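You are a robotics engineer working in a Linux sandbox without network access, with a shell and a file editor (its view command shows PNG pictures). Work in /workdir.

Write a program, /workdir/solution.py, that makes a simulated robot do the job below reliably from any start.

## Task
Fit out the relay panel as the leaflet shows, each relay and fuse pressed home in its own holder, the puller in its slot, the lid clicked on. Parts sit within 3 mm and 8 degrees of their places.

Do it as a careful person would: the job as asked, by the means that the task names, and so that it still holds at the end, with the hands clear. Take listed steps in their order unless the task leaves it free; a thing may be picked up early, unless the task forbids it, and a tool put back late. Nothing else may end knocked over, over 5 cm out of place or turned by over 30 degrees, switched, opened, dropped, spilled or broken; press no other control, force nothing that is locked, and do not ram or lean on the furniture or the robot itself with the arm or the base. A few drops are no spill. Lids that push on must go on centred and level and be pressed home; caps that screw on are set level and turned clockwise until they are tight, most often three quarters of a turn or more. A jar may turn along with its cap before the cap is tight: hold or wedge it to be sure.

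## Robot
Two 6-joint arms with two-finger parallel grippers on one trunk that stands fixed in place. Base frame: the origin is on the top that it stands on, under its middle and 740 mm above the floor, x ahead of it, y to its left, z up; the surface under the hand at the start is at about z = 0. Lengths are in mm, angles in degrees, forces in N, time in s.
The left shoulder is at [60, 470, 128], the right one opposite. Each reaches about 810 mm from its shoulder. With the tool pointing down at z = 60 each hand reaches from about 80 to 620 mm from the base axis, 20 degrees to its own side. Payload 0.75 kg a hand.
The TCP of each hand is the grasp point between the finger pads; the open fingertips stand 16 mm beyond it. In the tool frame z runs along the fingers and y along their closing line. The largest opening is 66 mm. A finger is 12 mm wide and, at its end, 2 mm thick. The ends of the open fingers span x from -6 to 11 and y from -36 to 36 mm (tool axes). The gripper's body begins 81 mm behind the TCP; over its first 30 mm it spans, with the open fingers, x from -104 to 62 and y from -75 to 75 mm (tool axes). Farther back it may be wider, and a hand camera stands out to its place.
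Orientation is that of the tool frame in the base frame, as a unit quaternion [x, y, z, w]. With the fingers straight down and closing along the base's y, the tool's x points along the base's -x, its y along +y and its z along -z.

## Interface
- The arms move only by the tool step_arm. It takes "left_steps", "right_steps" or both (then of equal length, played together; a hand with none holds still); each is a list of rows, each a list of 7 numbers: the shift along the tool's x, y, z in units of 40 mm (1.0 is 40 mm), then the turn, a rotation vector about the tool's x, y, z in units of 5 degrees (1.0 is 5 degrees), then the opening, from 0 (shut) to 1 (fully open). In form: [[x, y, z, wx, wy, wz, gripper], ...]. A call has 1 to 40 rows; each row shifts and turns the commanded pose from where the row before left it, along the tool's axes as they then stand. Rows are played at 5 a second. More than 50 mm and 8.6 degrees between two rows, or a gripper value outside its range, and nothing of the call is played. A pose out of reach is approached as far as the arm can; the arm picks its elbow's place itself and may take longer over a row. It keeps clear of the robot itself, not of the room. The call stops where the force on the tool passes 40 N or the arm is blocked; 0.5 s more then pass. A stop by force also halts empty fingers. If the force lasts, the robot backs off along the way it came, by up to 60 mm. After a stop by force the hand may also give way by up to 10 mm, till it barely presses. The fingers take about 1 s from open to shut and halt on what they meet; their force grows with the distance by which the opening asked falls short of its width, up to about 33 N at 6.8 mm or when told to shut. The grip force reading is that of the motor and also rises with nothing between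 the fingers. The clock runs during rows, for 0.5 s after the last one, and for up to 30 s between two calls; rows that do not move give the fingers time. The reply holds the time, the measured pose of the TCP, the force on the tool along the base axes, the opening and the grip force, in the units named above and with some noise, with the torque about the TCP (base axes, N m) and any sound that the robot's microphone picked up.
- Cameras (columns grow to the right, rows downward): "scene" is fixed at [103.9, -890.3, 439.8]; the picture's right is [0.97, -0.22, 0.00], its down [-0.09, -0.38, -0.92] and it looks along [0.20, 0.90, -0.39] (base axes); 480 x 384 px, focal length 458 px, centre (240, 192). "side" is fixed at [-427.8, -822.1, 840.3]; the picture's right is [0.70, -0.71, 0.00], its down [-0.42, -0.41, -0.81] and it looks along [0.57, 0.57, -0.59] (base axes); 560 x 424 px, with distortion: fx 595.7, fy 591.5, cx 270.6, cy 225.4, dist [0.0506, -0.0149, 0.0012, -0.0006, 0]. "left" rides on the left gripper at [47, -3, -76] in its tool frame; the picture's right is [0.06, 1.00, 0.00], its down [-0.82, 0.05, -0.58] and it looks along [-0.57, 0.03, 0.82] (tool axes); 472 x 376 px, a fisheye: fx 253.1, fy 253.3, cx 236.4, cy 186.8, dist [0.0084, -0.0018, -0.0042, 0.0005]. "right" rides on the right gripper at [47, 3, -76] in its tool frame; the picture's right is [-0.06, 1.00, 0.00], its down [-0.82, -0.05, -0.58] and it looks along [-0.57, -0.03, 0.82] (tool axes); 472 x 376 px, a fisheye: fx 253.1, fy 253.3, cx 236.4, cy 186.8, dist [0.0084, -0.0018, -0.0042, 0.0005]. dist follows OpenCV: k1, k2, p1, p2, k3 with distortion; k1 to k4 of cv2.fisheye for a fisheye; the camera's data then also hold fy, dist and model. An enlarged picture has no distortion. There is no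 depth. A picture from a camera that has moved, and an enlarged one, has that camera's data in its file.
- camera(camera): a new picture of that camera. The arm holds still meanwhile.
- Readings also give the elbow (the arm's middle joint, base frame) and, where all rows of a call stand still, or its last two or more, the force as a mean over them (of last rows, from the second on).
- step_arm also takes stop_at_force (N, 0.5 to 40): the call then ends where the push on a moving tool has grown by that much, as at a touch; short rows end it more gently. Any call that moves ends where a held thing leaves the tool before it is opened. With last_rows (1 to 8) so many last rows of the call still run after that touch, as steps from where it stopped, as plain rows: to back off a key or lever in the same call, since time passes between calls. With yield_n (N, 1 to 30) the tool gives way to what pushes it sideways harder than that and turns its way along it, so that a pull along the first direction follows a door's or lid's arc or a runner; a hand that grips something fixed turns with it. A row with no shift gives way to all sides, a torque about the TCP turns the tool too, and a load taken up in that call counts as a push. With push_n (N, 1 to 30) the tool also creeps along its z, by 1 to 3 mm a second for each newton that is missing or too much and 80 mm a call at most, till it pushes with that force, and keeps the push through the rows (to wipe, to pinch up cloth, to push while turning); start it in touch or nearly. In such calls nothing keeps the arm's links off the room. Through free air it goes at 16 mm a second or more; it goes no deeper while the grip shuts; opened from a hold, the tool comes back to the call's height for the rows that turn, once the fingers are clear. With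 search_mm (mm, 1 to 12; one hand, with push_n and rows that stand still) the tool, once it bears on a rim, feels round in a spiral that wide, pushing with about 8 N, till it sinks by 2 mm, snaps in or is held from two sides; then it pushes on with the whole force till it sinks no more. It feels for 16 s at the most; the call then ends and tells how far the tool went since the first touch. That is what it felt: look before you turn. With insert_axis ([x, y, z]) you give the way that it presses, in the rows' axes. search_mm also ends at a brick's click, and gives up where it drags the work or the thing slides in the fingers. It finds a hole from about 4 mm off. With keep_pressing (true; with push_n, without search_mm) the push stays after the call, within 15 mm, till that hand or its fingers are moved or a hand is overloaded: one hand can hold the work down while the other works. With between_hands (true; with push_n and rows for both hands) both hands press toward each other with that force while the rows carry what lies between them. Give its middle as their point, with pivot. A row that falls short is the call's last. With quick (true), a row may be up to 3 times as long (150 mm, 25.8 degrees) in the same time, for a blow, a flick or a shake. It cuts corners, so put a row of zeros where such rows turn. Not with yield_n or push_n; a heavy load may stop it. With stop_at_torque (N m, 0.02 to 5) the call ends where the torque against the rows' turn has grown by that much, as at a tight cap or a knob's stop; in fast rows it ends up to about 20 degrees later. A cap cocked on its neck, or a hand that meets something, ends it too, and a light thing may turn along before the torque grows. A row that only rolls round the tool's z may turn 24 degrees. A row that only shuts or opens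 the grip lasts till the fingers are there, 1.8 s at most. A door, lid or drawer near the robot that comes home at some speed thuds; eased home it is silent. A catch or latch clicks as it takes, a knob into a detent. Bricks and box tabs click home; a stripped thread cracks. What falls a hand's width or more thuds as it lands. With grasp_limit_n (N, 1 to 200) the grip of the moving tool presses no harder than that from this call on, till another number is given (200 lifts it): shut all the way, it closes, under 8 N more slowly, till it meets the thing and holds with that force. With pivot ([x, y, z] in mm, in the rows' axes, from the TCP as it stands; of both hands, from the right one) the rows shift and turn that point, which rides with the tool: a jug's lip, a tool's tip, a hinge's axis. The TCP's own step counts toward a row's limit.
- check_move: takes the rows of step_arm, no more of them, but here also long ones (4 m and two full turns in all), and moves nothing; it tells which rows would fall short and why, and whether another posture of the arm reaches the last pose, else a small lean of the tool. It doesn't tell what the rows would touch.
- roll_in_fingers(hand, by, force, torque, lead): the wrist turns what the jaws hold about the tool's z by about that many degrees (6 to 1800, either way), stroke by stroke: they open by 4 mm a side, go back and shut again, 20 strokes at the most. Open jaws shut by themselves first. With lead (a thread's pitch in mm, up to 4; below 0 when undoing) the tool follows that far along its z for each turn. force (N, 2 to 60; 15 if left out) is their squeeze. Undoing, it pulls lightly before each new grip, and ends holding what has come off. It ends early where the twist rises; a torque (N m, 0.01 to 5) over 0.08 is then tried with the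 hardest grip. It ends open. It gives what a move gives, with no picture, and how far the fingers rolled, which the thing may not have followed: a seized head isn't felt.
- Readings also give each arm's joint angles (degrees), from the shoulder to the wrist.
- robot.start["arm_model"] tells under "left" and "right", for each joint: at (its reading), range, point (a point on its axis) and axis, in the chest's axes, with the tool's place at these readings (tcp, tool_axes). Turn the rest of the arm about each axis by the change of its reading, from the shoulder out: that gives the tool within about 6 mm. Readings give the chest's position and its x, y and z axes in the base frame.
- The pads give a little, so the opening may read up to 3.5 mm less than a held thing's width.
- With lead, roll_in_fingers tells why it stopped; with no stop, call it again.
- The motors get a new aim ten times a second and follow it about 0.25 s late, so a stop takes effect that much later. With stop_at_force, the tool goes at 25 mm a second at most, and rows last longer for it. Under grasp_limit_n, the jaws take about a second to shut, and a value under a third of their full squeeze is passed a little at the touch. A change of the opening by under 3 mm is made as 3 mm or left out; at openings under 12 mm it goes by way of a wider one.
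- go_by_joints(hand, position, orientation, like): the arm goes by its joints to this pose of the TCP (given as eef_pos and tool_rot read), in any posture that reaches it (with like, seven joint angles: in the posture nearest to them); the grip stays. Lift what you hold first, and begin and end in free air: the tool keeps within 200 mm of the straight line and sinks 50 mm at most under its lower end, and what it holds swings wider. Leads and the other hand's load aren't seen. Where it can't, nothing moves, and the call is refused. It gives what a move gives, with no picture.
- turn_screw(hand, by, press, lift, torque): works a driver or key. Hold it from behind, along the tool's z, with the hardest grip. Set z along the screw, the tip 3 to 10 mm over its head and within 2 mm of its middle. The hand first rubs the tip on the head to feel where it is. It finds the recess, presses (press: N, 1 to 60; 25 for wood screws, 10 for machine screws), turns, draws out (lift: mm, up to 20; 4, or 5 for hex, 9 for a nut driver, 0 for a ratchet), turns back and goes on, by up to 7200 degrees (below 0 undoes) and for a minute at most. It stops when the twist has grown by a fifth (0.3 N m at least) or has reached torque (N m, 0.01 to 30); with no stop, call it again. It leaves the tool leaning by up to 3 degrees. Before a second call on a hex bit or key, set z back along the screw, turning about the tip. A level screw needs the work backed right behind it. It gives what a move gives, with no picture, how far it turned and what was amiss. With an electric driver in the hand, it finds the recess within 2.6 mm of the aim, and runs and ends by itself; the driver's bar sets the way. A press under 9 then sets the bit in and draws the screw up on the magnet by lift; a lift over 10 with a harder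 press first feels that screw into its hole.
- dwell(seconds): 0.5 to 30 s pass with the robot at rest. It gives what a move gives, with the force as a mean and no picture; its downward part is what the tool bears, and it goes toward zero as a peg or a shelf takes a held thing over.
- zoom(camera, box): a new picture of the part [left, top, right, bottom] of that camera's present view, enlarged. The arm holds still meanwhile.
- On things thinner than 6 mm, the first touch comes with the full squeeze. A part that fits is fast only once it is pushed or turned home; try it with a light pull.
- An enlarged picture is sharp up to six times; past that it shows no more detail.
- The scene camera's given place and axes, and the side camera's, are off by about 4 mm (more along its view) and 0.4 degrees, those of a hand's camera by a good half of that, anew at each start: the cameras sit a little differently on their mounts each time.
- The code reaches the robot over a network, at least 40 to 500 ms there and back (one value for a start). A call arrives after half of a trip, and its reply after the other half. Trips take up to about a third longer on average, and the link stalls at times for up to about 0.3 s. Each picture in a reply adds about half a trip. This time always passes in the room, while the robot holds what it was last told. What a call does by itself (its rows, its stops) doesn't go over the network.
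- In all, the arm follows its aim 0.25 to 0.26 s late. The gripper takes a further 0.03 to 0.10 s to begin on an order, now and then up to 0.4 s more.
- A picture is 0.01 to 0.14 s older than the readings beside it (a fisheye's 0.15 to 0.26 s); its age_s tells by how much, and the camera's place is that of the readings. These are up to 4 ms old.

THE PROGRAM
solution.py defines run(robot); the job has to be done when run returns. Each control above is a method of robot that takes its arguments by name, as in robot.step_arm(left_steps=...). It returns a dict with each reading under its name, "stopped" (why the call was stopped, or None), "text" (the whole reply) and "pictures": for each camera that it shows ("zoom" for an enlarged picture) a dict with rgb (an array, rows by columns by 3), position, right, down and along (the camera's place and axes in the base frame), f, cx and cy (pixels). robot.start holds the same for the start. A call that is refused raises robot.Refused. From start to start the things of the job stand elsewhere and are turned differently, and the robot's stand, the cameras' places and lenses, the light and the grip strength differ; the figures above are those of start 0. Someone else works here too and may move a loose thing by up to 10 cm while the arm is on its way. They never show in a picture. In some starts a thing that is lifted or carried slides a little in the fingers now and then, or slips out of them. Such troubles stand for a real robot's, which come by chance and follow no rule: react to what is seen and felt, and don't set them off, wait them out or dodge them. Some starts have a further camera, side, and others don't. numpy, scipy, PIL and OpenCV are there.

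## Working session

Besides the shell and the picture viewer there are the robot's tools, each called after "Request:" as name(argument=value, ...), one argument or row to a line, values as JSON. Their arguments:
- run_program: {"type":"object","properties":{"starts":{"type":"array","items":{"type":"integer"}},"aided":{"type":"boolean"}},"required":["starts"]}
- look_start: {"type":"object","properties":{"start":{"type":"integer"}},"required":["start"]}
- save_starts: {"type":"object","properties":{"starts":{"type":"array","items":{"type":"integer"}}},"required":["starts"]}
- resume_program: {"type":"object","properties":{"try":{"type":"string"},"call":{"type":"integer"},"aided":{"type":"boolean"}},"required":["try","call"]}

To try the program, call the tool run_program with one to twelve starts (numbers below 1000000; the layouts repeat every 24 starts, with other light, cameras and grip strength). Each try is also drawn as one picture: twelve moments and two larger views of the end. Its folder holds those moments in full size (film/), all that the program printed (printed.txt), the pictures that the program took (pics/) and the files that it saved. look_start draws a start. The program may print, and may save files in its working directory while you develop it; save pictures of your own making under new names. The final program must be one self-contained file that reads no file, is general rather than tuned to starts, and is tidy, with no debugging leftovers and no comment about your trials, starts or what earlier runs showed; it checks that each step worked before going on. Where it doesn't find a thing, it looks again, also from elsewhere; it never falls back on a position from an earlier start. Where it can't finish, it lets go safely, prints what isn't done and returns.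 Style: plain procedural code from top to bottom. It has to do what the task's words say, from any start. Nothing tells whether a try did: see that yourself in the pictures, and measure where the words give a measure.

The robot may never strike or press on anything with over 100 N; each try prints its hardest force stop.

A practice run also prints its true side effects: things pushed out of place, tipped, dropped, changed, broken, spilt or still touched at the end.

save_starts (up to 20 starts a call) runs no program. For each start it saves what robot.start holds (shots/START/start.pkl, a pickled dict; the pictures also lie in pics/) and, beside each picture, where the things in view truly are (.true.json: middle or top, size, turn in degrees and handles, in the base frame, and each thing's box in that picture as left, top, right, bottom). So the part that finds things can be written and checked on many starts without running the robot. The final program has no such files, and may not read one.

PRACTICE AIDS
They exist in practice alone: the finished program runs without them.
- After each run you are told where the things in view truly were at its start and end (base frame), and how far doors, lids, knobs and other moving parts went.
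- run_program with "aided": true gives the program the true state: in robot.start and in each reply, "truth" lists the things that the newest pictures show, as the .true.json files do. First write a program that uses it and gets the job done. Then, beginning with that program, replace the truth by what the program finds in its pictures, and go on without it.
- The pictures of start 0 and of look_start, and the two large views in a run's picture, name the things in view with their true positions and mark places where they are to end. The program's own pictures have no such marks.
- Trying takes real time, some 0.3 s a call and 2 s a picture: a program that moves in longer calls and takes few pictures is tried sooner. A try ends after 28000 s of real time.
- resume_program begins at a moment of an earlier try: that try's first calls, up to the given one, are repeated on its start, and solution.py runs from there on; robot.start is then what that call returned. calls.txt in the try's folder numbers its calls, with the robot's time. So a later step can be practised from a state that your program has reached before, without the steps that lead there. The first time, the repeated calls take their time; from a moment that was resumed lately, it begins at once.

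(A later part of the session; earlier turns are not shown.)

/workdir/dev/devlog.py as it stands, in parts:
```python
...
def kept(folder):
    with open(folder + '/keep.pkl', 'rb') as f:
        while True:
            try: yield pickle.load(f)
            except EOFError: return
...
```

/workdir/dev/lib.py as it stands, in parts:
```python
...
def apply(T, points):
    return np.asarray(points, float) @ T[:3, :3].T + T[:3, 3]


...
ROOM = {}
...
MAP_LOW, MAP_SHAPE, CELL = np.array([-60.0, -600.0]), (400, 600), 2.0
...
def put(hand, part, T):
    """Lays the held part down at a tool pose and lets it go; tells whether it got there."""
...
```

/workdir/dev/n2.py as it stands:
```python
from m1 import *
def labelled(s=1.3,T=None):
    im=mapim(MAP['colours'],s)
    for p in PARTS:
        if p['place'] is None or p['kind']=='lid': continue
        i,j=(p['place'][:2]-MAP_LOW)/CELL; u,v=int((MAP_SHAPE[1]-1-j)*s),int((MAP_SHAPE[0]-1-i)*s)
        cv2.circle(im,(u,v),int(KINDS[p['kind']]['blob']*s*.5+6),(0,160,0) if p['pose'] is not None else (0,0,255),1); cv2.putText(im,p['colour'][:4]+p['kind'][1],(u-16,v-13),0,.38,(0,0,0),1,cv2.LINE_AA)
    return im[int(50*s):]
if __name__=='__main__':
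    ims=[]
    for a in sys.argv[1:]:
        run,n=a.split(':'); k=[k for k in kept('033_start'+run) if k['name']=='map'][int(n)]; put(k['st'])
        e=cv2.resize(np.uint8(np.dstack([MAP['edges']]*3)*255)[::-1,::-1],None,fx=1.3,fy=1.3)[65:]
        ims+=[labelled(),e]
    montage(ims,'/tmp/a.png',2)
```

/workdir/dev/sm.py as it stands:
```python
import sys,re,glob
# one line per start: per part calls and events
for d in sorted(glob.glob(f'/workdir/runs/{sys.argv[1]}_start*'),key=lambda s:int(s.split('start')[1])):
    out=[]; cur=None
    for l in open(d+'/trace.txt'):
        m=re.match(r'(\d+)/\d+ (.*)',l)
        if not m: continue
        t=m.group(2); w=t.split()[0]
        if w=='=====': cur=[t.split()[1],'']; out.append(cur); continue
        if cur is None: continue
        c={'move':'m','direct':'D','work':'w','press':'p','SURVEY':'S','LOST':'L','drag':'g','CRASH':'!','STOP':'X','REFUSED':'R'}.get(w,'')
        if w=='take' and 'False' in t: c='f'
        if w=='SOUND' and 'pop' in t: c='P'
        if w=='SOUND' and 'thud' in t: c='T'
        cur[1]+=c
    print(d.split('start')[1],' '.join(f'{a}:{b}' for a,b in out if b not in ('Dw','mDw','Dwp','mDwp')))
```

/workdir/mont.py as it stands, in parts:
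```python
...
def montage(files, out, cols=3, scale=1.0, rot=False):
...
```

Request:
run_program(
  starts=[12,13,14,15,16,17,25,27,30,32,33,35],
)

```text
start 12: the program ran to its end; ended at 2203 s after 1671 calls; force stops 0; side effects: none; picture: runs/036_start12/film.png
truly, at the start (base frame, mm): fuse puller middle [253.0, 269.0, 22.0], turned -90.0 degrees; black relay middle [410.0, -2.0, 14.0], turned 111.0 degrees; yellow relay middle [408.0, -296.0, 14.0], turned 85.0 degrees; grey relay middle [355.0, -376.0, 14.0], turned 52.0 degrees; small brown relay middle [394.0, -232.0, 8.0], turned 143.0 degrees; small blue relay middle [96.0, -275.0, 8.0], turned 169.0 degrees; large blue fuse middle [95.0, -39.0, 4.0], turned 162.0 degrees; large orange fuse middle [138.0, 91.0, 4.0], turned -166.0 degrees; large red fuse middle [376.0, -152.0, 4.0], turned -12.0 degrees; large green fuse middle [100.0, -201.0, 4.0], turned -61.0 degrees; small orange fuse middle [457.0, 234.0, 3.0], turned 55.0 degrees; small red fuse middle [101.0, 274.0, 3.0], turned -69.0 degrees; small blue fuse middle [142.0, 331.0, 3.0], turned 146.0 degrees; small yellow fuse middle [367.0, 520.0, 3.0], turned -115.0 degrees; small red fuse middle [59.0, 204.0, 3.0], turned -14.0 degrees; small green fuse middle [191.0, 368.0, 3.0], turned 74.0 degrees
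truly, at the end (base frame, mm): fuse puller middle [291.0, -24.0, 38.0], turned 90.0 degrees; black relay middle [333.0, 154.0, 42.0], turned 90.0 degrees; yellow relay middle [333.0, 107.0, 42.0], turned -90.0 degrees; grey relay middle [333.0, 60.0, 42.0], turned -90.0 degrees; small brown relay middle [333.0, 19.0, 42.0], turned 180.0 degrees; small blue relay middle [333.0, -18.0, 42.0], turned 180.0 degrees; large blue fuse middle [291.0, 152.0, 39.0], turned 90.0 degrees; large orange fuse middle [291.0, 106.0, 39.0], turned -90.0 degrees; large red fuse middle [291.0, 60.0, 39.0], turned -90.0 degrees; large green fuse middle [291.0, 14.0, 38.0], turned 90.0 degrees; small orange fuse middle [255.0, 162.0, 37.0], turned 0.0 degrees; small red fuse middle [255.0, 139.0, 37.0], turned 0.0 degrees; small blue fuse middle [256.0, 116.0, 37.0], turned 0.0 degrees; small yellow fuse middle [256.0, 93.0, 37.0], turned 0.0 degrees; small red fuse middle [256.0, 70.0, 37.0], turned 0.0 degrees; small green fuse middle [256.0, 47.0, 38.0], turned 0.0 degrees
The panel is fitted out and closed.
calls 1671 clock 2203 real 2035 cpu 103

start 13: the program ran to its end; ended at 2495 s after 1683 calls; force stops 0; side effects: none; picture: runs/036_start13/film.png
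truly, at the start (base frame, mm): fuse puller middle [265.0, 263.0, 22.0], turned -89.0 degrees; black relay middle [341.0, -361.0, 14.0], turned -41.0 degrees; yellow relay middle [363.0, -137.0, 14.0], turned -167.0 degrees; grey relay middle [154.0, -377.0, 14.0], turned -159.0 degrees; small brown relay middle [379.0, -302.0, 8.0], turned -112.0 degrees; small blue relay middle [94.0, -180.0, 8.0], turned 136.0 degrees; large blue fuse middle [128.0, -19.0, 4.0], turned -81.0 degrees; large orange fuse middle [104.0, -240.0, 4.0], turned 88.0 degrees; large red fuse middle [254.0, -73.0, 11.0], turned 113.0 degrees; large green fuse middle [403.0, -256.0, 4.0], turned 90.0 degrees; small orange fuse middle [162.0, 296.0, 3.0], turned -88.0 degrees; small red fuse middle [207.0, 2.0, 3.0], turned 169.0 degrees; small blue fuse middle [422.0, 113.0, 3.0], turned -15.0 degrees; small yellow fuse middle [171.0, 136.0, 3.0], turned 5.0 degrees; small red fuse middle [530.0, 174.0, 3.0], turned -155.0 degrees; small green fuse middle [261.0, 519.0, 3.0], turned -8.0 degrees
truly, at the end (base frame, mm): fuse puller middle [291.0, -24.0, 38.0], turned -90.0 degrees; black relay middle [333.0, 153.0, 42.0], turned -90.0 degrees; yellow relay middle [333.0, 107.0, 42.0], turned -90.0 degrees; grey relay middle [333.0, 60.0, 42.0], turned -90.0 degrees; small brown relay middle [333.0, 19.0, 42.0], turned -180.0 degrees; small blue relay middle [333.0, -18.0, 42.0], turned -180.0 degrees; large blue fuse middle [291.0, 152.0, 39.0], turned -90.0 degrees; large orange fuse middle [291.0, 106.0, 39.0], turned -90.0 degrees; large red fuse middle [291.0, 60.0, 39.0], turned -90.0 degrees; large green fuse middle [291.0, 14.0, 39.0], turned 90.0 degrees; small orange fuse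 middle [256.0, 162.0, 37.0], turned 0.0 degrees; small red fuse middle [256.0, 70.0, 37.0], turned 0.0 degrees; small blue fuse middle [256.0, 116.0, 37.0], turned 0.0 degrees; small yellow fuse middle [256.0, 93.0, 37.0], turned 0.0 degrees; small red fuse middle [256.0, 139.0, 37.0], turned 0.0 degrees; small green fuse middle [256.0, 47.0, 37.0], turned 0.0 degrees
The panel is fitted out and closed.
calls 1683 clock 2495 real 2237 cpu 88

start 14: the program ran to its end; ended at 2162 s after 1669 calls; force stops 0; side effects: none; picture: runs/036_start14/film.png
truly, at the start (base frame, mm): fuse puller middle [253.0, 169.0, 22.0], turned -90.0 degrees; black relay middle [358.0, -379.0, 14.0], turned 0.0 degrees; yellow relay middle [240.0, -497.0, 14.0], turned 161.0 degrees; grey relay middle [399.0, -318.0, 14.0], turned 80.0 degrees; small brown relay middle [426.0, -260.0, 8.0], turned -63.0 degrees; small blue relay middle [105.0, -158.0, 8.0], turned -65.0 degrees; large blue fuse middle [381.0, -450.0, 4.0], turned -63.0 degrees; large orange fuse middle [405.0, -47.0, 4.0], turned 13.0 degrees; large red fuse middle [413.0, -172.0, 4.0], turned -116.0 degrees; large green fuse middle [137.0, -51.0, 4.0], turned -159.0 degrees; small orange fuse middle [378.0, 302.0, 3.0], turned -21.0 degrees; small red fuse middle [102.0, 300.0, 3.0], turned 162.0 degrees; small blue fuse middle [180.0, 176.0, 3.0], turned 75.0 degrees; small yellow fuse middle [61.0, 231.0, 3.0], turned -17.0 degrees; small red fuse middle [177.0, -121.0, 3.0], turned -66.0 degrees; small green fuse middle [429.0, 37.0, 3.0], turned -156.0 degrees
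truly, at the end (base frame, mm): fuse puller middle [291.0, -124.0, 38.0], turned -90.0 degrees; black relay middle [333.0, 54.0, 42.0], turned -90.0 degrees; yellow relay middle [333.0, 6.0, 42.0], turned -90.0 degrees; grey relay middle [333.0, -40.0, 42.0], turned -90.0 degrees; small brown relay middle [333.0, -81.0, 42.0], turned 180.0 degrees; small blue relay middle [333.0, -118.0, 42.0], turned -180.0 degrees; large blue fuse middle [291.0, 52.0, 39.0], turned -90.0 degrees; large orange fuse middle [291.0, 5.0, 39.0], turned -90.0 degrees; large red fuse middle [291.0, -40.0, 39.0], turned -90.0 degrees; large green fuse middle [291.0, -86.0, 39.0], turned -90.0 degrees; small orange fuse middle [256.0, 62.0, 37.0], turned 0.0 degrees; small red fuse middle [256.0, 39.0, 37.0], turned 0.0 degrees; small blue fuse middle [256.0, 16.0, 37.0], turned 0.0 degrees; small yellow fuse middle [256.0, -7.0, 37.0], turned 0.0 degrees; small red fuse middle [256.0, -30.0, 37.0], turned 180.0 degrees; small green fuse middle [256.0, -53.0, 37.0], turned 0.0 degrees
The panel is fitted out and closed.
calls 1669 clock 2162 real 2026 cpu 91

start 15: the program ran to its end; ended at 3398 s after 2040 calls; force stops 0; side effects: none; picture: runs/036_start15/film.png
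truly, at the start (base frame, mm): fuse puller middle [123.0, 134.0, 22.0], turned -121.0 degrees; black relay middle [102.0, -114.0, 14.0], turned 20.0 degrees; yellow relay middle [457.0, -181.0, 14.0], turned 69.0 degrees; grey relay middle [458.0, -2.0, 14.0], turned 161.0 degrees; small brown relay middle [314.0, -490.0, 8.0], turned 131.0 degrees; small blue relay middle [418.0, -447.0, 8.0], turned 44.0 degrees; large blue fuse middle [190.0, -287.0, 4.0], turned -116.0 degrees; large orange fuse middle [370.0, -388.0, 4.0], turned -137.0 degrees; large red fuse middle [357.0, -217.0, 4.0], turned 102.0 degrees; large green fuse middle [406.0, -310.0, 4.0], turned 124.0 degrees; small orange fuse middle [630.0, 115.0, 3.0], turned -166.0 degrees; small red fuse middle [312.0, 362.0, 3.0], turned 45.0 degrees; small blue fuse middle [346.0, -173.0, 10.0], turned 109.0 degrees; small yellow fuse middle [381.0, -29.0, 5.0], turned -168.0 degrees; small red fuse middle [168.0, -26.0, 3.0], turned -70.0 degrees; small green fuse middle [180.0, -144.0, 3.0], turned 11.0 degrees
truly, at the end (base frame, mm): fuse puller middle [123.0, 134.0, 22.0], turned -121.0 degrees; black relay middle [333.0, 54.0, 42.0], turned -90.0 degrees; yellow relay middle [333.0, 7.0, 42.0], turned -90.0 degrees; grey relay middle [333.0, -40.0, 42.0], turned 90.0 degrees; small brown relay middle [333.0, -81.0, 42.0], turned 180.0 degrees; small blue relay middle [333.0, -118.0, 42.0], turned 180.0 degrees; large blue fuse middle [291.0, 52.0, 39.0], turned -90.0 degrees; large orange fuse middle [291.0, 6.0, 39.0], turned 90.0 degrees; large red fuse middle [291.0, -40.0, 39.0], turned -90.0 degrees; large green fuse middle [291.0, -86.0, 39.0], turned -90.0 degrees; small red fuse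 middle [256.0, 39.0, 37.0], turned 0.0 degrees; small blue fuse middle [256.0, -99.0, 37.0], turned 180.0 degrees; small yellow fuse middle [256.0, -7.0, 37.0], turned 180.0 degrees; small red fuse middle [256.0, -30.0, 37.0], turned 180.0 degrees; small green fuse middle [256.0, -53.0, 37.0], turned 180.0 degrees; small white fuse middle [256.0, -76.0, 37.0], turned 0.0 degrees
Not done: fuse puller, lid
calls 2040 clock 3398 real 2934 cpu 248

start 16: the program ran to its end; ended at 2270 s after 1684 calls; force stops 0; side effects: none; picture: runs/036_start16/film.png
truly, at the start (base frame, mm): fuse puller middle [241.0, 262.0, 22.0], turned -94.0 degrees; black relay middle [335.0, -390.0, 14.0], turned -97.0 degrees; yellow relay middle [381.0, 51.0, 15.0], turned -2.0 degrees; grey relay middle [421.0, -286.0, 14.0], turned 118.0 degrees; small brown relay middle [173.0, -338.0, 8.0], turned 86.0 degrees; small blue relay middle [381.0, -227.0, 8.0], turned 170.0 degrees; large blue fuse middle [346.0, -307.0, 4.0], turned -56.0 degrees; large orange fuse middle [395.0, -131.0, 4.0], turned 170.0 degrees; large red fuse middle [122.0, -87.0, 4.0], turned 105.0 degrees; large green fuse middle [166.0, 41.0, 4.0], turned -6.0 degrees; small orange fuse middle [448.0, 64.0, 3.0], turned 91.0 degrees; small red fuse middle [211.0, 136.0, 5.0], turned -50.0 degrees; small blue fuse middle [455.0, 165.0, 3.0], turned -70.0 degrees; small yellow fuse middle [164.0, 323.0, 3.0], turned -102.0 degrees; small red fuse middle [214.0, 79.0, 5.0], turned -109.0 degrees; small green fuse middle [109.0, 81.0, 3.0], turned -54.0 degrees
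truly, at the end (base frame, mm): fuse puller middle [291.0, -24.0, 38.0], turned 90.0 degrees; black relay middle [333.0, 154.0, 42.0], turned -90.0 degrees; yellow relay middle [333.0, 107.0, 42.0], turned 90.0 degrees; grey relay middle [333.0, 60.0, 42.0], turned -90.0 degrees; small brown relay middle [333.0, 19.0, 42.0], turned 180.0 degrees; small blue relay middle [333.0, -18.0, 42.0], turned 180.0 degrees; large blue fuse middle [291.0, 152.0, 39.0], turned -90.0 degrees; large orange fuse middle [291.0, 106.0, 39.0], turned -90.0 degrees; large red fuse middle [291.0, 60.0, 39.0], turned -90.0 degrees; large green fuse middle [291.0, 14.0, 39.0], turned -90.0 degrees; small orange fuse middle [256.0, 162.0, 37.0], turned 0.0 degrees; small red fuse middle [256.0, 139.0, 37.0], turned 0.0 degrees; small blue fuse middle [256.0, 116.0, 37.0], turned 0.0 degrees; small yellow fuse middle [256.0, 93.0, 37.0], turned 0.0 degrees; small red fuse middle [256.0, 70.0, 37.0], turned 0.0 degrees; small green fuse middle [256.0, 47.0, 38.0], turned 0.0 degrees
The panel is fitted out and closed.
calls 1684 clock 2270 real 2131 cpu 102

start 17: the program ran to its end; ended at 2660 s after 1772 calls; force stops 0; side effects: none; picture: runs/036_start17/film.png
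truly, at the start (base frame, mm): fuse puller middle [203.0, 219.0, 22.0], turned -90.0 degrees; black relay middle [308.0, -285.0, 14.0], turned -166.0 degrees; yellow relay middle [360.0, -231.0, 14.0], turned 23.0 degrees; grey relay middle [371.0, 14.0, 14.0], turned -85.0 degrees; small brown relay middle [142.0, -133.0, 8.0], turned -88.0 degrees; small blue relay middle [371.0, -102.0, 8.0], turned -88.0 degrees; large blue fuse middle [377.0, -397.0, 4.0], turned -57.0 degrees; large orange fuse middle [54.0, -197.0, 4.0], turned 106.0 degrees; large red fuse middle [161.0, -255.0, 4.0], turned 170.0 degrees; large green fuse middle [257.0, -116.0, 10.0], turned -43.0 degrees; small orange fuse middle [-8.0, 105.0, 3.0], turned 56.0 degrees; small red fuse middle [212.0, 162.0, 9.0], turned -143.0 degrees; small blue fuse middle [350.0, 335.0, 3.0], turned 99.0 degrees; small yellow fuse middle [41.0, 171.0, 3.0], turned 91.0 degrees; small red fuse middle [14.0, 276.0, 3.0], turned -86.0 degrees; small green fuse middle [114.0, 20.0, 3.0], turned -179.0 degrees
truly, at the end (base frame, mm): fuse puller middle [241.0, -74.0, 38.0], turned -90.0 degrees; black relay middle [283.0, 104.0, 42.0], turned -90.0 degrees; yellow relay middle [283.0, 57.0, 42.0], turned -90.0 degrees; grey relay middle [283.0, 10.0, 42.0], turned -90.0 degrees; small brown relay middle [283.0, -31.0, 42.0], turned -180.0 degrees; small blue relay middle [283.0, -68.0, 42.0], turned -180.0 degrees; large blue fuse middle [241.0, 102.0, 39.0], turned -90.0 degrees; large orange fuse middle [241.0, 56.0, 39.0], turned -90.0 degrees; large red fuse middle [241.0, 10.0, 38.0], turned -90.0 degrees; large green fuse middle [241.0, -36.0, 39.0], turned -90.0 degrees; small orange fuse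 middle [-8.0, 105.0, 3.0], turned 56.0 degrees; small red fuse middle [206.0, 20.0, 37.0], turned 0.0 degrees; small blue fuse middle [206.0, 66.0, 37.0], turned 0.0 degrees; small yellow fuse middle [206.0, 43.0, 37.0], turned 0.0 degrees; small red fuse middle [206.0, 89.0, 37.0], turned 0.0 degrees; small green fuse middle [206.0, -3.0, 37.0], turned 0.0 degrees
Not done: small orange fuse, lid
calls 1772 clock 2660 real 2388 cpu 162

start 25: the program ran to its end; ended at 2822 s after 1842 calls; force stops 0; side effects: none; picture: runs/036_start25/film.png
truly, at the start (base frame, mm): fuse puller middle [277.0, 267.0, 22.0], turned -91.0 degrees; black relay middle [240.0, -76.0, 24.0], turned -146.0 degrees; yellow relay middle [235.0, -381.0, 14.0], turned -82.0 degrees; grey relay middle [360.0, -115.0, 14.0], turned 22.0 degrees; small brown relay middle [155.0, -21.0, 8.0], turned 31.0 degrees; small blue relay middle [456.0, 10.0, 8.0], turned 142.0 degrees; large blue fuse middle [76.0, -112.0, 4.0], turned 168.0 degrees; large orange fuse middle [163.0, 52.0, 4.0], turned -4.0 degrees; large red fuse middle [452.0, -153.0, 4.0], turned 159.0 degrees; large green fuse middle [387.0, -284.0, 4.0], turned 2.0 degrees; small orange fuse middle [132.0, 196.0, 3.0], turned -172.0 degrees; small red fuse middle [106.0, 263.0, 3.0], turned -56.0 degrees; small blue fuse middle [162.0, 133.0, 3.0], turned -150.0 degrees; small yellow fuse middle [227.0, 338.0, 3.0], turned 142.0 degrees; small red fuse middle [183.0, 259.0, 3.0], turned 59.0 degrees; small green fuse middle [395.0, 12.0, 3.0], turned -174.0 degrees
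truly, at the end (base frame, mm): fuse puller middle [291.0, -24.0, 38.0], turned -90.0 degrees; black relay middle [333.0, 154.0, 42.0], turned 90.0 degrees; yellow relay middle [333.0, 107.0, 42.0], turned -90.0 degrees; grey relay middle [333.0, 60.0, 42.0], turned -90.0 degrees; small brown relay middle [333.0, 19.0, 42.0], turned -180.0 degrees; small blue relay middle [333.0, -18.0, 42.0], turned -180.0 degrees; large blue fuse middle [291.0, 152.0, 39.0], turned 90.0 degrees; large orange fuse middle [291.0, 106.0, 39.0], turned -90.0 degrees; large red fuse middle [291.0, 60.0, 39.0], turned -90.0 degrees; large green fuse middle [291.0, 14.0, 38.0], turned 90.0 degrees; small orange fuse middle [256.0, 162.0, 37.0], turned 0.0 degrees; small red fuse middle [256.0, 70.0, 38.0], turned 0.0 degrees; small blue fuse middle [256.0, 116.0, 37.0], turned 0.0 degrees; small yellow fuse middle [256.0, 93.0, 37.0], turned 0.0 degrees; small red fuse middle [256.0, 139.0, 37.0], turned 0.0 degrees; small green fuse middle [256.0, 47.0, 37.0], turned 0.0 degrees
The panel is fitted out and closed.
calls 1842 clock 2822 real 2547 cpu 136

start 27: the program ran to its end; ended at 2269 s after 1590 calls; force stops 0; side effects: none; picture: runs/036_start27/film.png
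truly, at the start (base frame, mm): fuse puller middle [288.0, 249.0, 22.0], turned -83.0 degrees; black relay middle [438.0, -85.0, 14.0], turned 7.0 degrees; yellow relay middle [404.0, -244.0, 14.0], turned -152.0 degrees; grey relay middle [122.0, -255.0, 14.0], turned -12.0 degrees; small brown relay middle [463.0, -212.0, 8.0], turned -73.0 degrees; small blue relay middle [139.0, -330.0, 8.0], turned -116.0 degrees; large blue fuse middle [368.0, -118.0, 4.0], turned 131.0 degrees; large orange fuse middle [175.0, 20.0, 4.0], turned 81.0 degrees; large red fuse middle [149.0, -134.0, 4.0], turned 146.0 degrees; large green fuse middle [335.0, -321.0, 4.0], turned -11.0 degrees; small orange fuse middle [34.0, 236.0, 3.0], turned 103.0 degrees; small red fuse middle [443.0, 112.0, 3.0], turned -32.0 degrees; small blue fuse middle [107.0, 163.0, 3.0], turned -80.0 degrees; small yellow fuse middle [100.0, 239.0, 3.0], turned 119.0 degrees; small red fuse middle [161.0, 130.0, 3.0], turned 94.0 degrees; small green fuse middle [446.0, 51.0, 3.0], turned -82.0 degrees
truly, at the end (base frame, mm): fuse puller middle [291.0, -24.0, 38.0], turned 90.0 degrees; black relay middle [333.0, 154.0, 42.0], turned -90.0 degrees; yellow relay middle [333.0, 107.0, 42.0], turned -90.0 degrees; grey relay middle [333.0, 60.0, 42.0], turned -90.0 degrees; small brown relay middle [333.0, 19.0, 42.0], turned -180.0 degrees; small blue relay middle [333.0, -18.0, 42.0], turned -180.0 degrees; large blue fuse middle [291.0, 152.0, 39.0], turned 90.0 degrees; large orange fuse middle [291.0, 106.0, 39.0], turned -90.0 degrees; large red fuse middle [291.0, 60.0, 38.0], turned -90.0 degrees; large green fuse middle [291.0, 14.0, 39.0], turned 90.0 degrees; small orange fuse middle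 [256.0, 162.0, 37.0], turned 0.0 degrees; small red fuse middle [256.0, 70.0, 37.0], turned 0.0 degrees; small blue fuse middle [256.0, 116.0, 37.0], turned 0.0 degrees; small yellow fuse middle [256.0, 93.0, 37.0], turned 0.0 degrees; small red fuse middle [255.0, 139.0, 37.0], turned 0.0 degrees; small green fuse middle [256.0, 47.0, 37.0], turned 0.0 degrees
The panel is fitted out and closed.
calls 1590 clock 2269 real 2121 cpu 94

start 30: the program ran to its end; ended at 2692 s after 1812 calls; force stops 0; side effects: none; picture: runs/036_start30/film.png
truly, at the start (base frame, mm): fuse puller middle [253.0, 269.0, 22.0], turned -90.0 degrees; black relay middle [410.0, -87.0, 14.0], turned -24.0 degrees; yellow relay middle [442.0, -232.0, 14.0], turned -86.0 degrees; grey relay middle [361.0, -145.0, 14.0], turned 113.0 degrees; small brown relay middle [414.0, -174.0, 8.0], turned 99.0 degrees; small blue relay middle [94.0, 46.0, 8.0], turned -69.0 degrees; large blue fuse middle [409.0, -321.0, 4.0], turned 23.0 degrees; large orange fuse middle [420.0, 62.0, 4.0], turned 82.0 degrees; large red fuse middle [388.0, -429.0, 4.0], turned 140.0 degrees; large green fuse middle [123.0, 129.0, 4.0], turned -53.0 degrees; small orange fuse middle [181.0, 89.0, 3.0], turned 28.0 degrees; small red fuse middle [215.0, 138.0, 5.0], turned -89.0 degrees; small blue fuse middle [201.0, 233.0, 3.0], turned 108.0 degrees; small yellow fuse middle [56.0, 150.0, 3.0], turned 155.0 degrees; small red fuse middle [417.0, 119.0, 3.0], turned -159.0 degrees; small green fuse middle [462.0, 271.0, 3.0], turned -156.0 degrees
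truly, at the end (base frame, mm): fuse puller middle [291.0, -24.0, 38.0], turned -90.0 degrees; black relay middle [333.0, 154.0, 42.0], turned -90.0 degrees; yellow relay middle [333.0, 107.0, 42.0], turned -90.0 degrees; grey relay middle [333.0, 60.0, 42.0], turned -90.0 degrees; small brown relay middle [333.0, 19.0, 42.0], turned -180.0 degrees; small blue relay middle [333.0, -18.0, 42.0], turned 0.0 degrees; large blue fuse middle [291.0, 152.0, 39.0], turned -90.0 degrees; large orange fuse middle [291.0, 106.0, 39.0], turned -90.0 degrees; large red fuse middle [291.0, 60.0, 38.0], turned -90.0 degrees; large green fuse middle [291.0, 14.0, 39.0], turned -90.0 degrees; small orange fuse middle [256.0, 162.0, 38.0], turned 180.0 degrees; small red fuse middle [256.0, 139.0, 37.0], turned 0.0 degrees; small blue fuse middle [256.0, 1.0, 37.0], turned 0.0 degrees; small yellow fuse middle [256.0, 93.0, 37.0], turned 0.0 degrees; small red fuse middle [256.0, 70.0, 37.0], turned 0.0 degrees; small green fuse middle [256.0, 47.0, 37.0], turned 0.0 degrees
The panel is fitted out and closed.
calls 1812 clock 2692 real 2353 cpu 132

start 32: the program ran to its end; ended at 2695 s after 1925 calls; force stops 0; side effects: none; picture: runs/036_start32/film.png
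truly, at the start (base frame, mm): fuse puller middle [253.0, 169.0, 22.0], turned -90.0 degrees; black relay middle [74.0, -306.0, 14.0], turned 169.0 degrees; yellow relay middle [174.0, -169.0, 14.0], turned 123.0 degrees; grey relay middle [443.0, -98.0, 14.0], turned 110.0 degrees; small brown relay middle [118.0, -74.0, 8.0], turned 97.0 degrees; small blue relay middle [62.0, -217.0, 8.0], turned -19.0 degrees; large blue fuse middle [211.0, -414.0, 4.0], turned 92.0 degrees; large orange fuse middle [439.0, 9.0, 4.0], turned -80.0 degrees; large red fuse middle [414.0, -278.0, 4.0], turned 147.0 degrees; large green fuse middle [357.0, -337.0, 4.0], turned -24.0 degrees; small orange fuse middle [165.0, 163.0, 3.0], turned 86.0 degrees; small red fuse middle [457.0, 65.0, 3.0], turned 127.0 degrees; small blue fuse middle [379.0, -112.0, 6.0], turned 13.0 degrees; small yellow fuse middle [331.0, 412.0, 3.0], turned 86.0 degrees; small red fuse middle [178.0, 427.0, 3.0], turned -79.0 degrees; small green fuse middle [78.0, 194.0, 3.0], turned -168.0 degrees
truly, at the end (base frame, mm): fuse puller middle [291.0, -124.0, 38.0], turned -90.0 degrees; black relay middle [74.0, -306.0, 14.0], turned 169.0 degrees; yellow relay middle [333.0, 6.0, 42.0], turned -90.0 degrees; grey relay middle [333.0, -41.0, 42.0], turned -90.0 degrees; small brown relay middle [333.0, -81.0, 42.0], turned -180.0 degrees; small blue relay middle [333.0, -118.0, 42.0], turned 180.0 degrees; large blue fuse middle [291.0, 52.0, 39.0], turned -90.0 degrees; large orange fuse middle [291.0, 6.0, 39.0], turned -90.0 degrees; large red fuse middle [291.0, -41.0, 39.0], turned -90.0 degrees; large green fuse middle [291.0, -86.0, 39.0], turned -90.0 degrees; small orange fuse middle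 [256.0, 62.0, 37.0], turned 0.0 degrees; small red fuse middle [256.0, 39.0, 38.0], turned 0.0 degrees; small blue fuse middle [256.0, -99.0, 37.0], turned 180.0 degrees; small yellow fuse middle [256.0, -7.0, 37.0], turned 0.0 degrees; small red fuse middle [256.0, -30.0, 37.0], turned 0.0 degrees; small green fuse middle [256.0, -53.0, 37.0], turned 0.0 degrees
Not done: black relay, lid
calls 1925 clock 2695 real 2441 cpu 156

start 33: the program ran to its end; ended at 3779 s after 2310 calls; force stops 0; side effects: none; picture: runs/036_start33/film.png
truly, at the start (base frame, mm): fuse puller middle [253.0, 278.0, 22.0], turned -96.0 degrees; black relay middle [412.0, 139.0, 14.0], turned -109.0 degrees; yellow relay middle [136.0, -229.0, 14.0], turned -164.0 degrees; grey relay middle [415.0, -42.0, 14.0], turned -138.0 degrees; small brown relay middle [429.0, -249.0, 8.0], turned -57.0 degrees; small blue relay middle [343.0, -80.0, 13.0], turned -28.0 degrees; large blue fuse middle [517.0, -268.0, 4.0], turned 51.0 degrees; large orange fuse middle [166.0, -56.0, 4.0], turned 67.0 degrees; large red fuse middle [225.0, -72.0, 13.0], turned -155.0 degrees; large green fuse middle [351.0, -388.0, 4.0], turned -86.0 degrees; small orange fuse middle [190.0, 407.0, 3.0], turned -7.0 degrees; small red fuse middle [115.0, 141.0, 3.0], turned -66.0 degrees; small blue fuse middle [182.0, 17.0, 3.0], turned -1.0 degrees; small yellow fuse middle [152.0, 76.0, 3.0], turned -60.0 degrees; small red fuse middle [197.0, 95.0, 3.0], turned 60.0 degrees; small green fuse middle [85.0, 293.0, 3.0], turned 4.0 degrees
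truly, at the end (base frame, mm): fuse puller middle [291.0, -24.0, 38.0], turned 90.0 degrees; black relay middle [333.0, 154.0, 42.0], turned 90.0 degrees; yellow relay middle [333.0, 107.0, 42.0], turned -90.0 degrees; grey relay middle [333.0, 60.0, 42.0], turned -90.0 degrees; small brown relay middle [333.0, 19.0, 42.0], turned 180.0 degrees; small blue relay middle [333.0, -18.0, 42.0], turned 180.0 degrees; large blue fuse middle [291.0, 152.0, 39.0], turned 90.0 degrees; large orange fuse middle [291.0, 107.0, 38.0], turned -90.0 degrees; large red fuse middle [291.0, 60.0, 39.0], turned 90.0 degrees; large green fuse middle [291.0, 14.0, 39.0], turned -90.0 degrees; small orange fuse middle [255.0, 162.0, 37.0], turned 0.0 degrees; small red fuse middle [256.0, 139.0, 37.0], turned 0.0 degrees; small blue fuse middle [256.0, 1.0, 37.0], turned -180.0 degrees; small yellow fuse middle [256.0, 93.0, 37.0], turned -180.0 degrees; small red fuse middle [256.0, 70.0, 37.0], turned 0.0 degrees; small green fuse middle [256.0, 47.0, 37.0], turned 180.0 degrees
The panel is fitted out and closed.
calls 2310 clock 3779 real 3064 cpu 188

start 35: the program ran to its end; ended at 2508 s after 1662 calls; force stops 0; side effects: none; picture: runs/036_start35/film.png
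truly, at the start (base frame, mm): fuse puller middle [253.0, 169.0, 22.0], turned -90.0 degrees; black relay middle [381.0, -495.0, 14.0], turned 7.0 degrees; yellow relay middle [393.0, -407.0, 14.0], turned -65.0 degrees; grey relay middle [412.0, -166.0, 14.0], turned -84.0 degrees; small brown relay middle [465.0, -438.0, 8.0], turned -114.0 degrees; small blue relay middle [173.0, -113.0, 8.0], turned -68.0 degrees; large blue fuse middle [163.0, -197.0, 4.0], turned -53.0 degrees; large orange fuse middle [169.0, -322.0, 4.0], turned -167.0 degrees; large red fuse middle [393.0, -242.0, 4.0], turned 2.0 degrees; large green fuse middle [188.0, -405.0, 4.0], turned -170.0 degrees; small orange fuse middle [426.0, -31.0, 3.0], turned -3.0 degrees; small red fuse middle [181.0, 46.0, 3.0], turned 58.0 degrees; small blue fuse middle [109.0, 279.0, 3.0], turned -70.0 degrees; small yellow fuse middle [389.0, 23.0, 3.0], turned 97.0 degrees; small red fuse middle [95.0, 120.0, 3.0], turned -80.0 degrees; small green fuse middle [251.0, 109.0, 9.0], turned -73.0 degrees
truly, at the end (base frame, mm): fuse puller middle [291.0, -124.0, 38.0], turned -90.0 degrees; black relay middle [333.0, 54.0, 42.0], turned -90.0 degrees; yellow relay middle [333.0, 7.0, 42.0], turned -90.0 degrees; grey relay middle [333.0, -40.0, 42.0], turned -90.0 degrees; small brown relay middle [333.0, -81.0, 42.0], turned 180.0 degrees; small blue relay middle [333.0, -118.0, 42.0], turned -180.0 degrees; large blue fuse middle [291.0, 52.0, 39.0], turned -90.0 degrees; large orange fuse middle [291.0, 6.0, 39.0], turned -90.0 degrees; large red fuse middle [291.0, -40.0, 38.0], turned -90.0 degrees; large green fuse middle [291.0, -86.0, 39.0], turned -90.0 degrees; small orange fuse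 middle [256.0, 62.0, 37.0], turned 180.0 degrees; small red fuse middle [256.0, -30.0, 37.0], turned 0.0 degrees; small blue fuse middle [256.0, -99.0, 37.0], turned 0.0 degrees; small yellow fuse middle [256.0, -7.0, 37.0], turned 0.0 degrees; small red fuse middle [256.0, 39.0, 37.0], turned 0.0 degrees; small green fuse middle [256.0, -53.0, 38.0], turned 0.0 degrees
The panel is fitted out and closed.
calls 1662 clock 2508 real 2235 cpu 103
```

```bash
cd /workdir/dev; python3 sm.py 036; cat > n7.py <<'EOF'
from n2 import *
ims=[]
for a in sys.argv[2:]:
    run,n=a.split(':'); k=[k for k in kept(sys.argv[1]+'_start'+run) if k['name']=='map'][int(n)]; put(k['st']); im=labelled(); s=1.3
    for f,h in ROOM['racks']+ROOM['leaflet'][:0]:
        c=apply(f,np.array([[-1,-1,0],[1,-1,0],[1,1,0],[-1,1,0]])*h)[:,:2]; ij=(c-MAP_LOW)/CELL
        cv2.polylines(im,[np.int32(np.c_[(MAP_SHAPE[1]-1-ij[:,1])*s,(MAP_SHAPE[0]-1-ij[:,0])*s-65])],True,(255,0,255),1)
    ims.append(im)
montage(ims,'/tmp/a.png',2)
EOF
python3 n7.py 036 15:0 17:0 32:0 33:0
```

```text
12 9:mDww 17:mDww
13 4:Dww 14:DDwp 16:gmDw
14 13:mDwwp 15:DDw
15 0:mSgmDw 4:mDDw 10:mDDw 11:mDDmDwwDDw 15:mDDwp 18:SS 18:SS 18:SS
16 10:mmDwp
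17 3:SS 9: 16:mDwDw 9: 9:
25 0:mmDwp 4:mDww 7:mSmmDwp 9:mDwwp 10:mDDwp 12:mDDwp 14:mDDmDDDw 15:mDDwp 17:mDDwp
27 2:mDDw 7:mDDwp 18:Dww
30 4:mXfmDwp 8:mSmDmDw 16:mDwwww
32 0:mmmmmmmmmmmm 2:mDDw 4:SmDDw 11:mDwwp 13:gmDww 16:gDw 0:mmmmmmmmmmmm 0:mmmmmmmmmmmm
33 0:mDDw 4:mDwwp 8:mDww 9:DDwp 10:mDDwmDDDmDDmDwp 11:mDDmDDw 12:SmDw 13:mDDmDwp 14:mXLSmDDwp 15:mDDmDw 16:mDwwpp None:DXTLSDw
35 1:DSDw 4:mDDw 14:mDwwp
```

View /tmp/a.png

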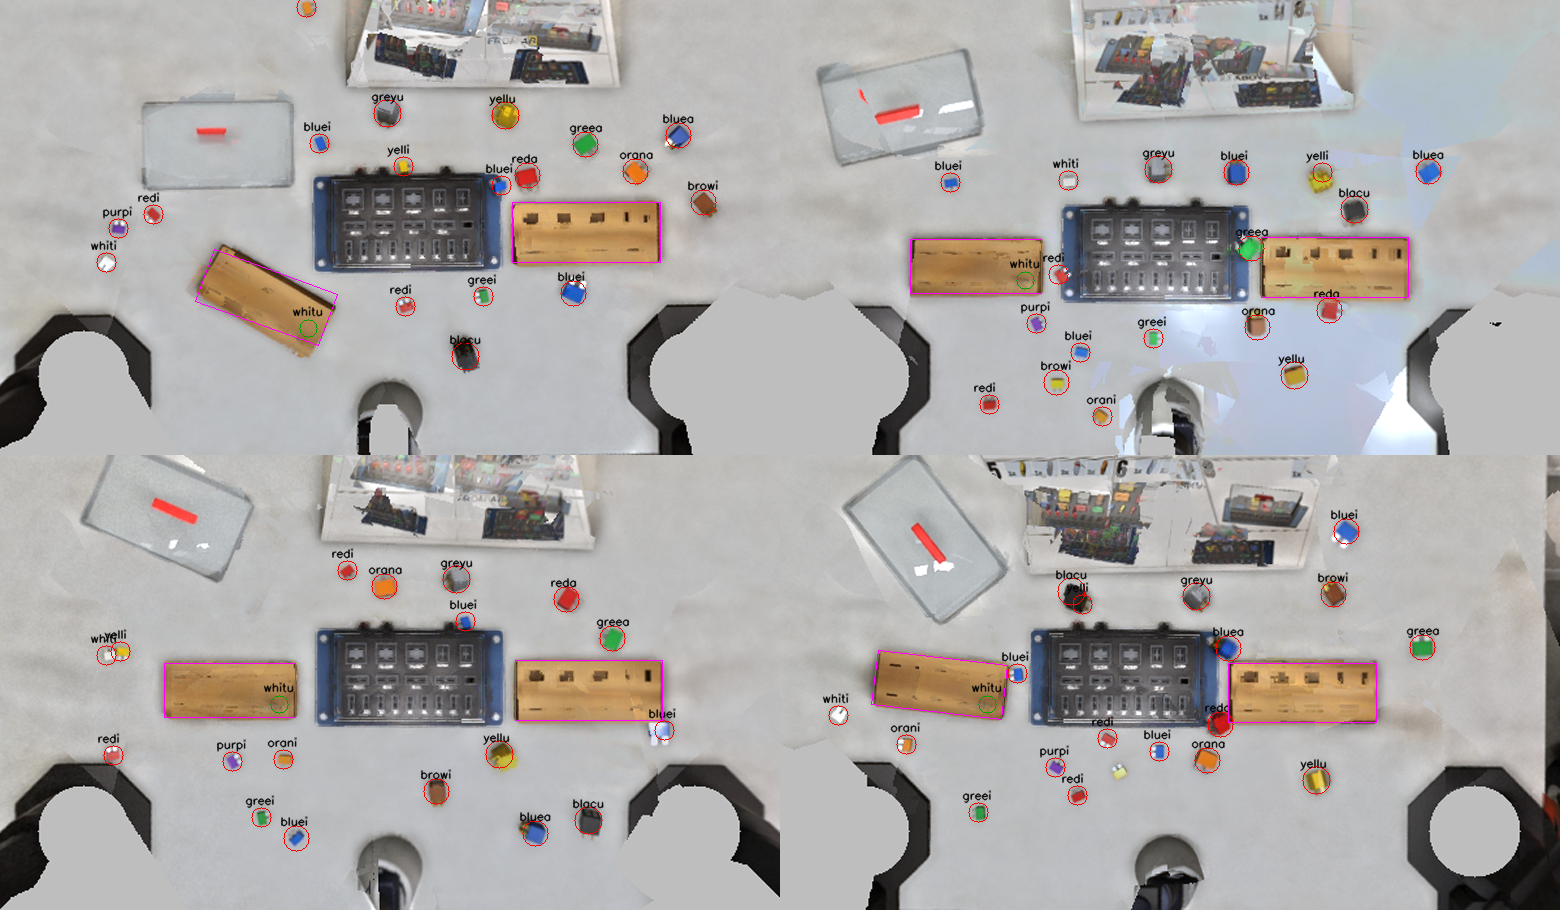

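```bash
cd /workdir/dev; cat tr.sh; ./tr.sh 036_start17 9 12; ./tr.sh 036_start17 3 22 | cut -c1-150; ./tr.sh 036_start32 0 8; ./tr.sh 036_start33 10 70 | grep -v -e SOUND| cut -c1-210
```

```text
#!/bin/bash
# tr.sh folder index count [occurrence]
awk -v p="===== $2 " -v o=${4:-1} 'index($0,p){c++} c>=o' /workdir/runs/$1/trace.txt | grep -v -e ' there [01]\.[6-9]' -e ' there 1' -e width | sed 's/STOP.*limit at/STOP/; s/(the readings.*//; s/  */ /g; s/\[ /[/g; s/ \]/]/g; s/ heard 0//; s/^\([0-9]*\)\/[0-9]*/\1/' | cut -c1-150 | head -$3
885 ===== 9 small orange fuse
890 see mini orange 1.17 0.25 [-2.4 104.8 0.9]
890 ===== 10 small red fuse
894 see mini red 1.20 0.14 [15.1 277.5 3.2]
901 move left 5.98 1.78 30 [354. 288. 2.5]
912 take left True [-0.2 0.3 0.3] 29.10
930 see mini red 1.39 0.33 [354.6 287.9 2.3]
930 direct left 1.47 52
941 take left True [0.7 -0.2 0.6] 29.10
948 inspect True 0.87 [-0.4 -0. 0.1 -0.5 0.1 -0.] [0.3 -0.3 -0.]
961 hover 12 [-0.2 0.5 7.5] [0. -0.9 0.1]
969 work [-0.3, 0.1, -0.9, 5.0] [-0.1, -0.0, 1.0, 5.0] [-0.2, -0.1, 1.7, 8.1] [-0.4, 0.5, 3.3, 8.0] [-0.3, 0.3, 3.7, 12.4] [-0.0, 1.3, 5.4, 14.1]
285 ===== 3 small brown relay
290 see mini yellow 0.99 0.22 [48.9 172.8 2.5]
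295 see maxi orange 0.85 0.08 [61.8 -193.4 4.7]
297 see maxi orange 0.85 0.08 [61.9 -193.1 3.9]
301 see mini white 0.33 0.02 [674.1 -536. -4.8]
303 see micro brown 0.28 0.00 [684.6 -549. 9.4]
303 SURVEY
340 see mini orange 1.34 0.29 [-1.9 104.9 2.]
345 see mini white 0.40 0.03 [674.7 -359.6 -4.9]
347 see micro brown 0.31 0.02 [679.4 -370.7 12.6]
352 see cube grey 0.34 0.01 [427.2 506.6 16.3]
354 see micro brown 0.19 0.00 [432. 531. 5.1]
354 SURVEY
393 see mini white 0.40 0.03 [677.3 233.3 -2.2]
395 see micro brown 0.32 0.01 [688.7 229. 10.9]
400 see mini white 0.44 0.03 [675.8 -450.2 -6.9]
402 see micro brown 0.34 0.01 [684.1 -494.6 9.8]
407 see micro brown 0.27 0.08 [681.8 538.8 5.2]
409 see mini yellow 0.40 0.02 [690.6 538.5 1.8]
409 ===== 4 small blue relay
414 see micro blue 1.33 0.28 [368.7 -101.8 6.9]
414 move right 1.46 0.06 0 [354. -180. 7.8]
66 ===== 0 black relay
71 see cube black 1.35 0.19 [79.8 -307.6 12.9]
77 move right 4.11 2.09 15 [426. -372. 14.]
81 see cube black 1.34 0.23 [80. -307.8 12.6]
86 move right 4.52 2.47 15 [426. -360. 14.]
90 see cube black 1.33 0.22 [80. -307.8 12.4]
95 move right 5.17 3.19 15 [426. -348. 14.]
99 see cube black 1.30 0.17 [79.9 -307.5 12.8]
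1018 ===== 10 small red fuse
1022 see mini red 1.44 0.31 [113.2 140.5 2.6]
1022 move left 5.30 0.86 15 [438. 480. 2.5]
1031 take left True [-0.4 0.2 0.3] 29.10
1049 see mini red 1.37 0.30 [437.5 480. 1.7]
1049 direct left 1.58 52
1051 there 0.00 [-0. 0. 0.]
1055 see mini red 1.40 0.33 [437.5 480.3 1.9]
1055 direct left 1.61 52
1057 there 0.00 [0. 0. -0.]
1064 take left True [-0.3 1. 0.8] 29.10
1071 inspect True 1.04 [-0.3 -0.3 0.2 -2.3 0.1 0.] [0.3 -0. -0.3]
1083 hover 11 [0.2 0.4 7.1] [-0.1 -0.8 -0.3]
1093 work [-0.2, -1.5, -0.0, 4.5] [-0.2, -1.3, 0.3, 5.2] [-0.2, 1.4, 2.1, 7.8] [-0.6, 1.4, 3.6, 11.6] [-0.4, 1.6, 5.1, 13.9]
1097 inspect True 0.82 [0.3 0.1 -0.2 23. 0. -0.] [0.5 -0.1 -0.1]
1097 stands [0.1 1.5 1.4 24.2 -0.3 0.1]
1100 inspect True 0.84 [0.1 0.2 0.9 1.1 0. -0.1] [0.4 -0.1 0.1]
1119 see mini red 1.32 0.23 [414.8 481.4 2.3]
1119 move left 3.74 0.24 0 [426. 456. 2.5]
1127 take left True [0.7 0.5 0.7] 29.10
1139 see mini red 1.37 0.24 [425.6 455.7 2.7]
1139 direct left 2.72 46
1148 take left True [0.3 -0.4 0.9] 29.10
1153 inspect False 0.89 [0. 3.3 3.8 8.2 -0. -0.] [-0.5 0.3 0.1]
1168 see mini red 1.38 0.37 [431. 466.5 1.6]
1168 direct left 1.90 52
1177 take left True [0.7 0.8 0.7] 29.10
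1182 inspect False 0.82 [0. -3.8 -0.2 9.6 0. 0.] [-0.2 0.1 0.1]
1194 see mini red 1.45 0.33 [380.7 480. 2.3]
1194 direct left 1.59 46
1196 there 0.00 [0. 0. 0.]
1200 see mini red 1.44 0.34 [380.8 480.1 1.8]
1200 move left 4.63 1.66 15 [414. 456. 2.5]
1204 see mini red 1.38 0.37 [380.8 480.1 1.9]
1204 direct left 2.65 46
1206 there 0.00 [0. 0. 0.]
1212 take left True [-0.5 0.1 0.6] 29.10
1217 inspect False 0.81 [0. 0.8 -0. 7.4 -0. -0.] [-0.6 0.1 -0.2]
1233 see mini red 1.39 0.37 [424.9 443.7 2.4]
1233 direct left 1.89 52
1237 see mini red 1.38 0.32 [424.8 443.6 2.7]
1237 move left 5.06 1.17 0 [366. 420. 2.5]
1247 take left True [-0.1 -0.2 -0.] 29.10
1259 see mini red 1.29 0.22 [366.3 420.2 2.2]
1259 direct left 2.04 52
1277 take left True [-0.1 -0. 0.9] 29.10
1284 inspect True 1.02 [-0.3 0. 0.6 -1.8 0.1 -0.1] [0.4 -0.1 0.]
1295 hover 10 [-0. -0.3 9.5] [0. -0.7 -0.3]
1306 work [0.4, -0.6, -0.0, 4.3] [0.2, -0.6, 0.7, 4.3] [-0.3, -0.5, 1.4, 7.7] [-0.6, -0.2, 2.6, 10.4] [-0.5, 1.0, 4.0, 14.0]
1310 inspect True 0.87 [0. 0.5 0.1 2.9 -0. -0.] [0.4 0. 0.1]
1310 stands [-0.6 1.3 2.9 4.3 -0.1 0.1]
1326 press left 0 [3. -0.1] [1. 1.5 -0.1] [0.7 -3.7 15.5] ['snap']
1327 ===== 11 small blue fuse
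1331 see mini blue 1.30 0.26 [301. 232.7 2.5]
1331 move left 4.11 0.61 0 [438. 456. 2.5]
1339 take left True [-0.2 0.1 0.4] 29.10
1354 see mini blue 1.35 0.27 [437.4 456. 2.3]
1354 direct left 1.32 52
1358 see mini blue 1.29 0.25 [437.2 455.9 2.4]
1358 direct left 1.32 52
1362 see mini blue 1.29 0.29 [437.3 456. 2.5]
1362 move left 4.62 1.27 15 [426. 480. 2.5]
1371 take left True [0.1 0.1 0.5] 29.10
1383 see mini blue 1.39 0.32 [426.5 479.8 1.4]
1383 direct left 2.21 52
1385 there 0.00 [0. 0. 0.]
1389 see mini blue 1.37 0.33 [426.4 480.1 2.1]
1389 direct left 1.61 52
1391 there 0.00 [0. 0. 0.]
```

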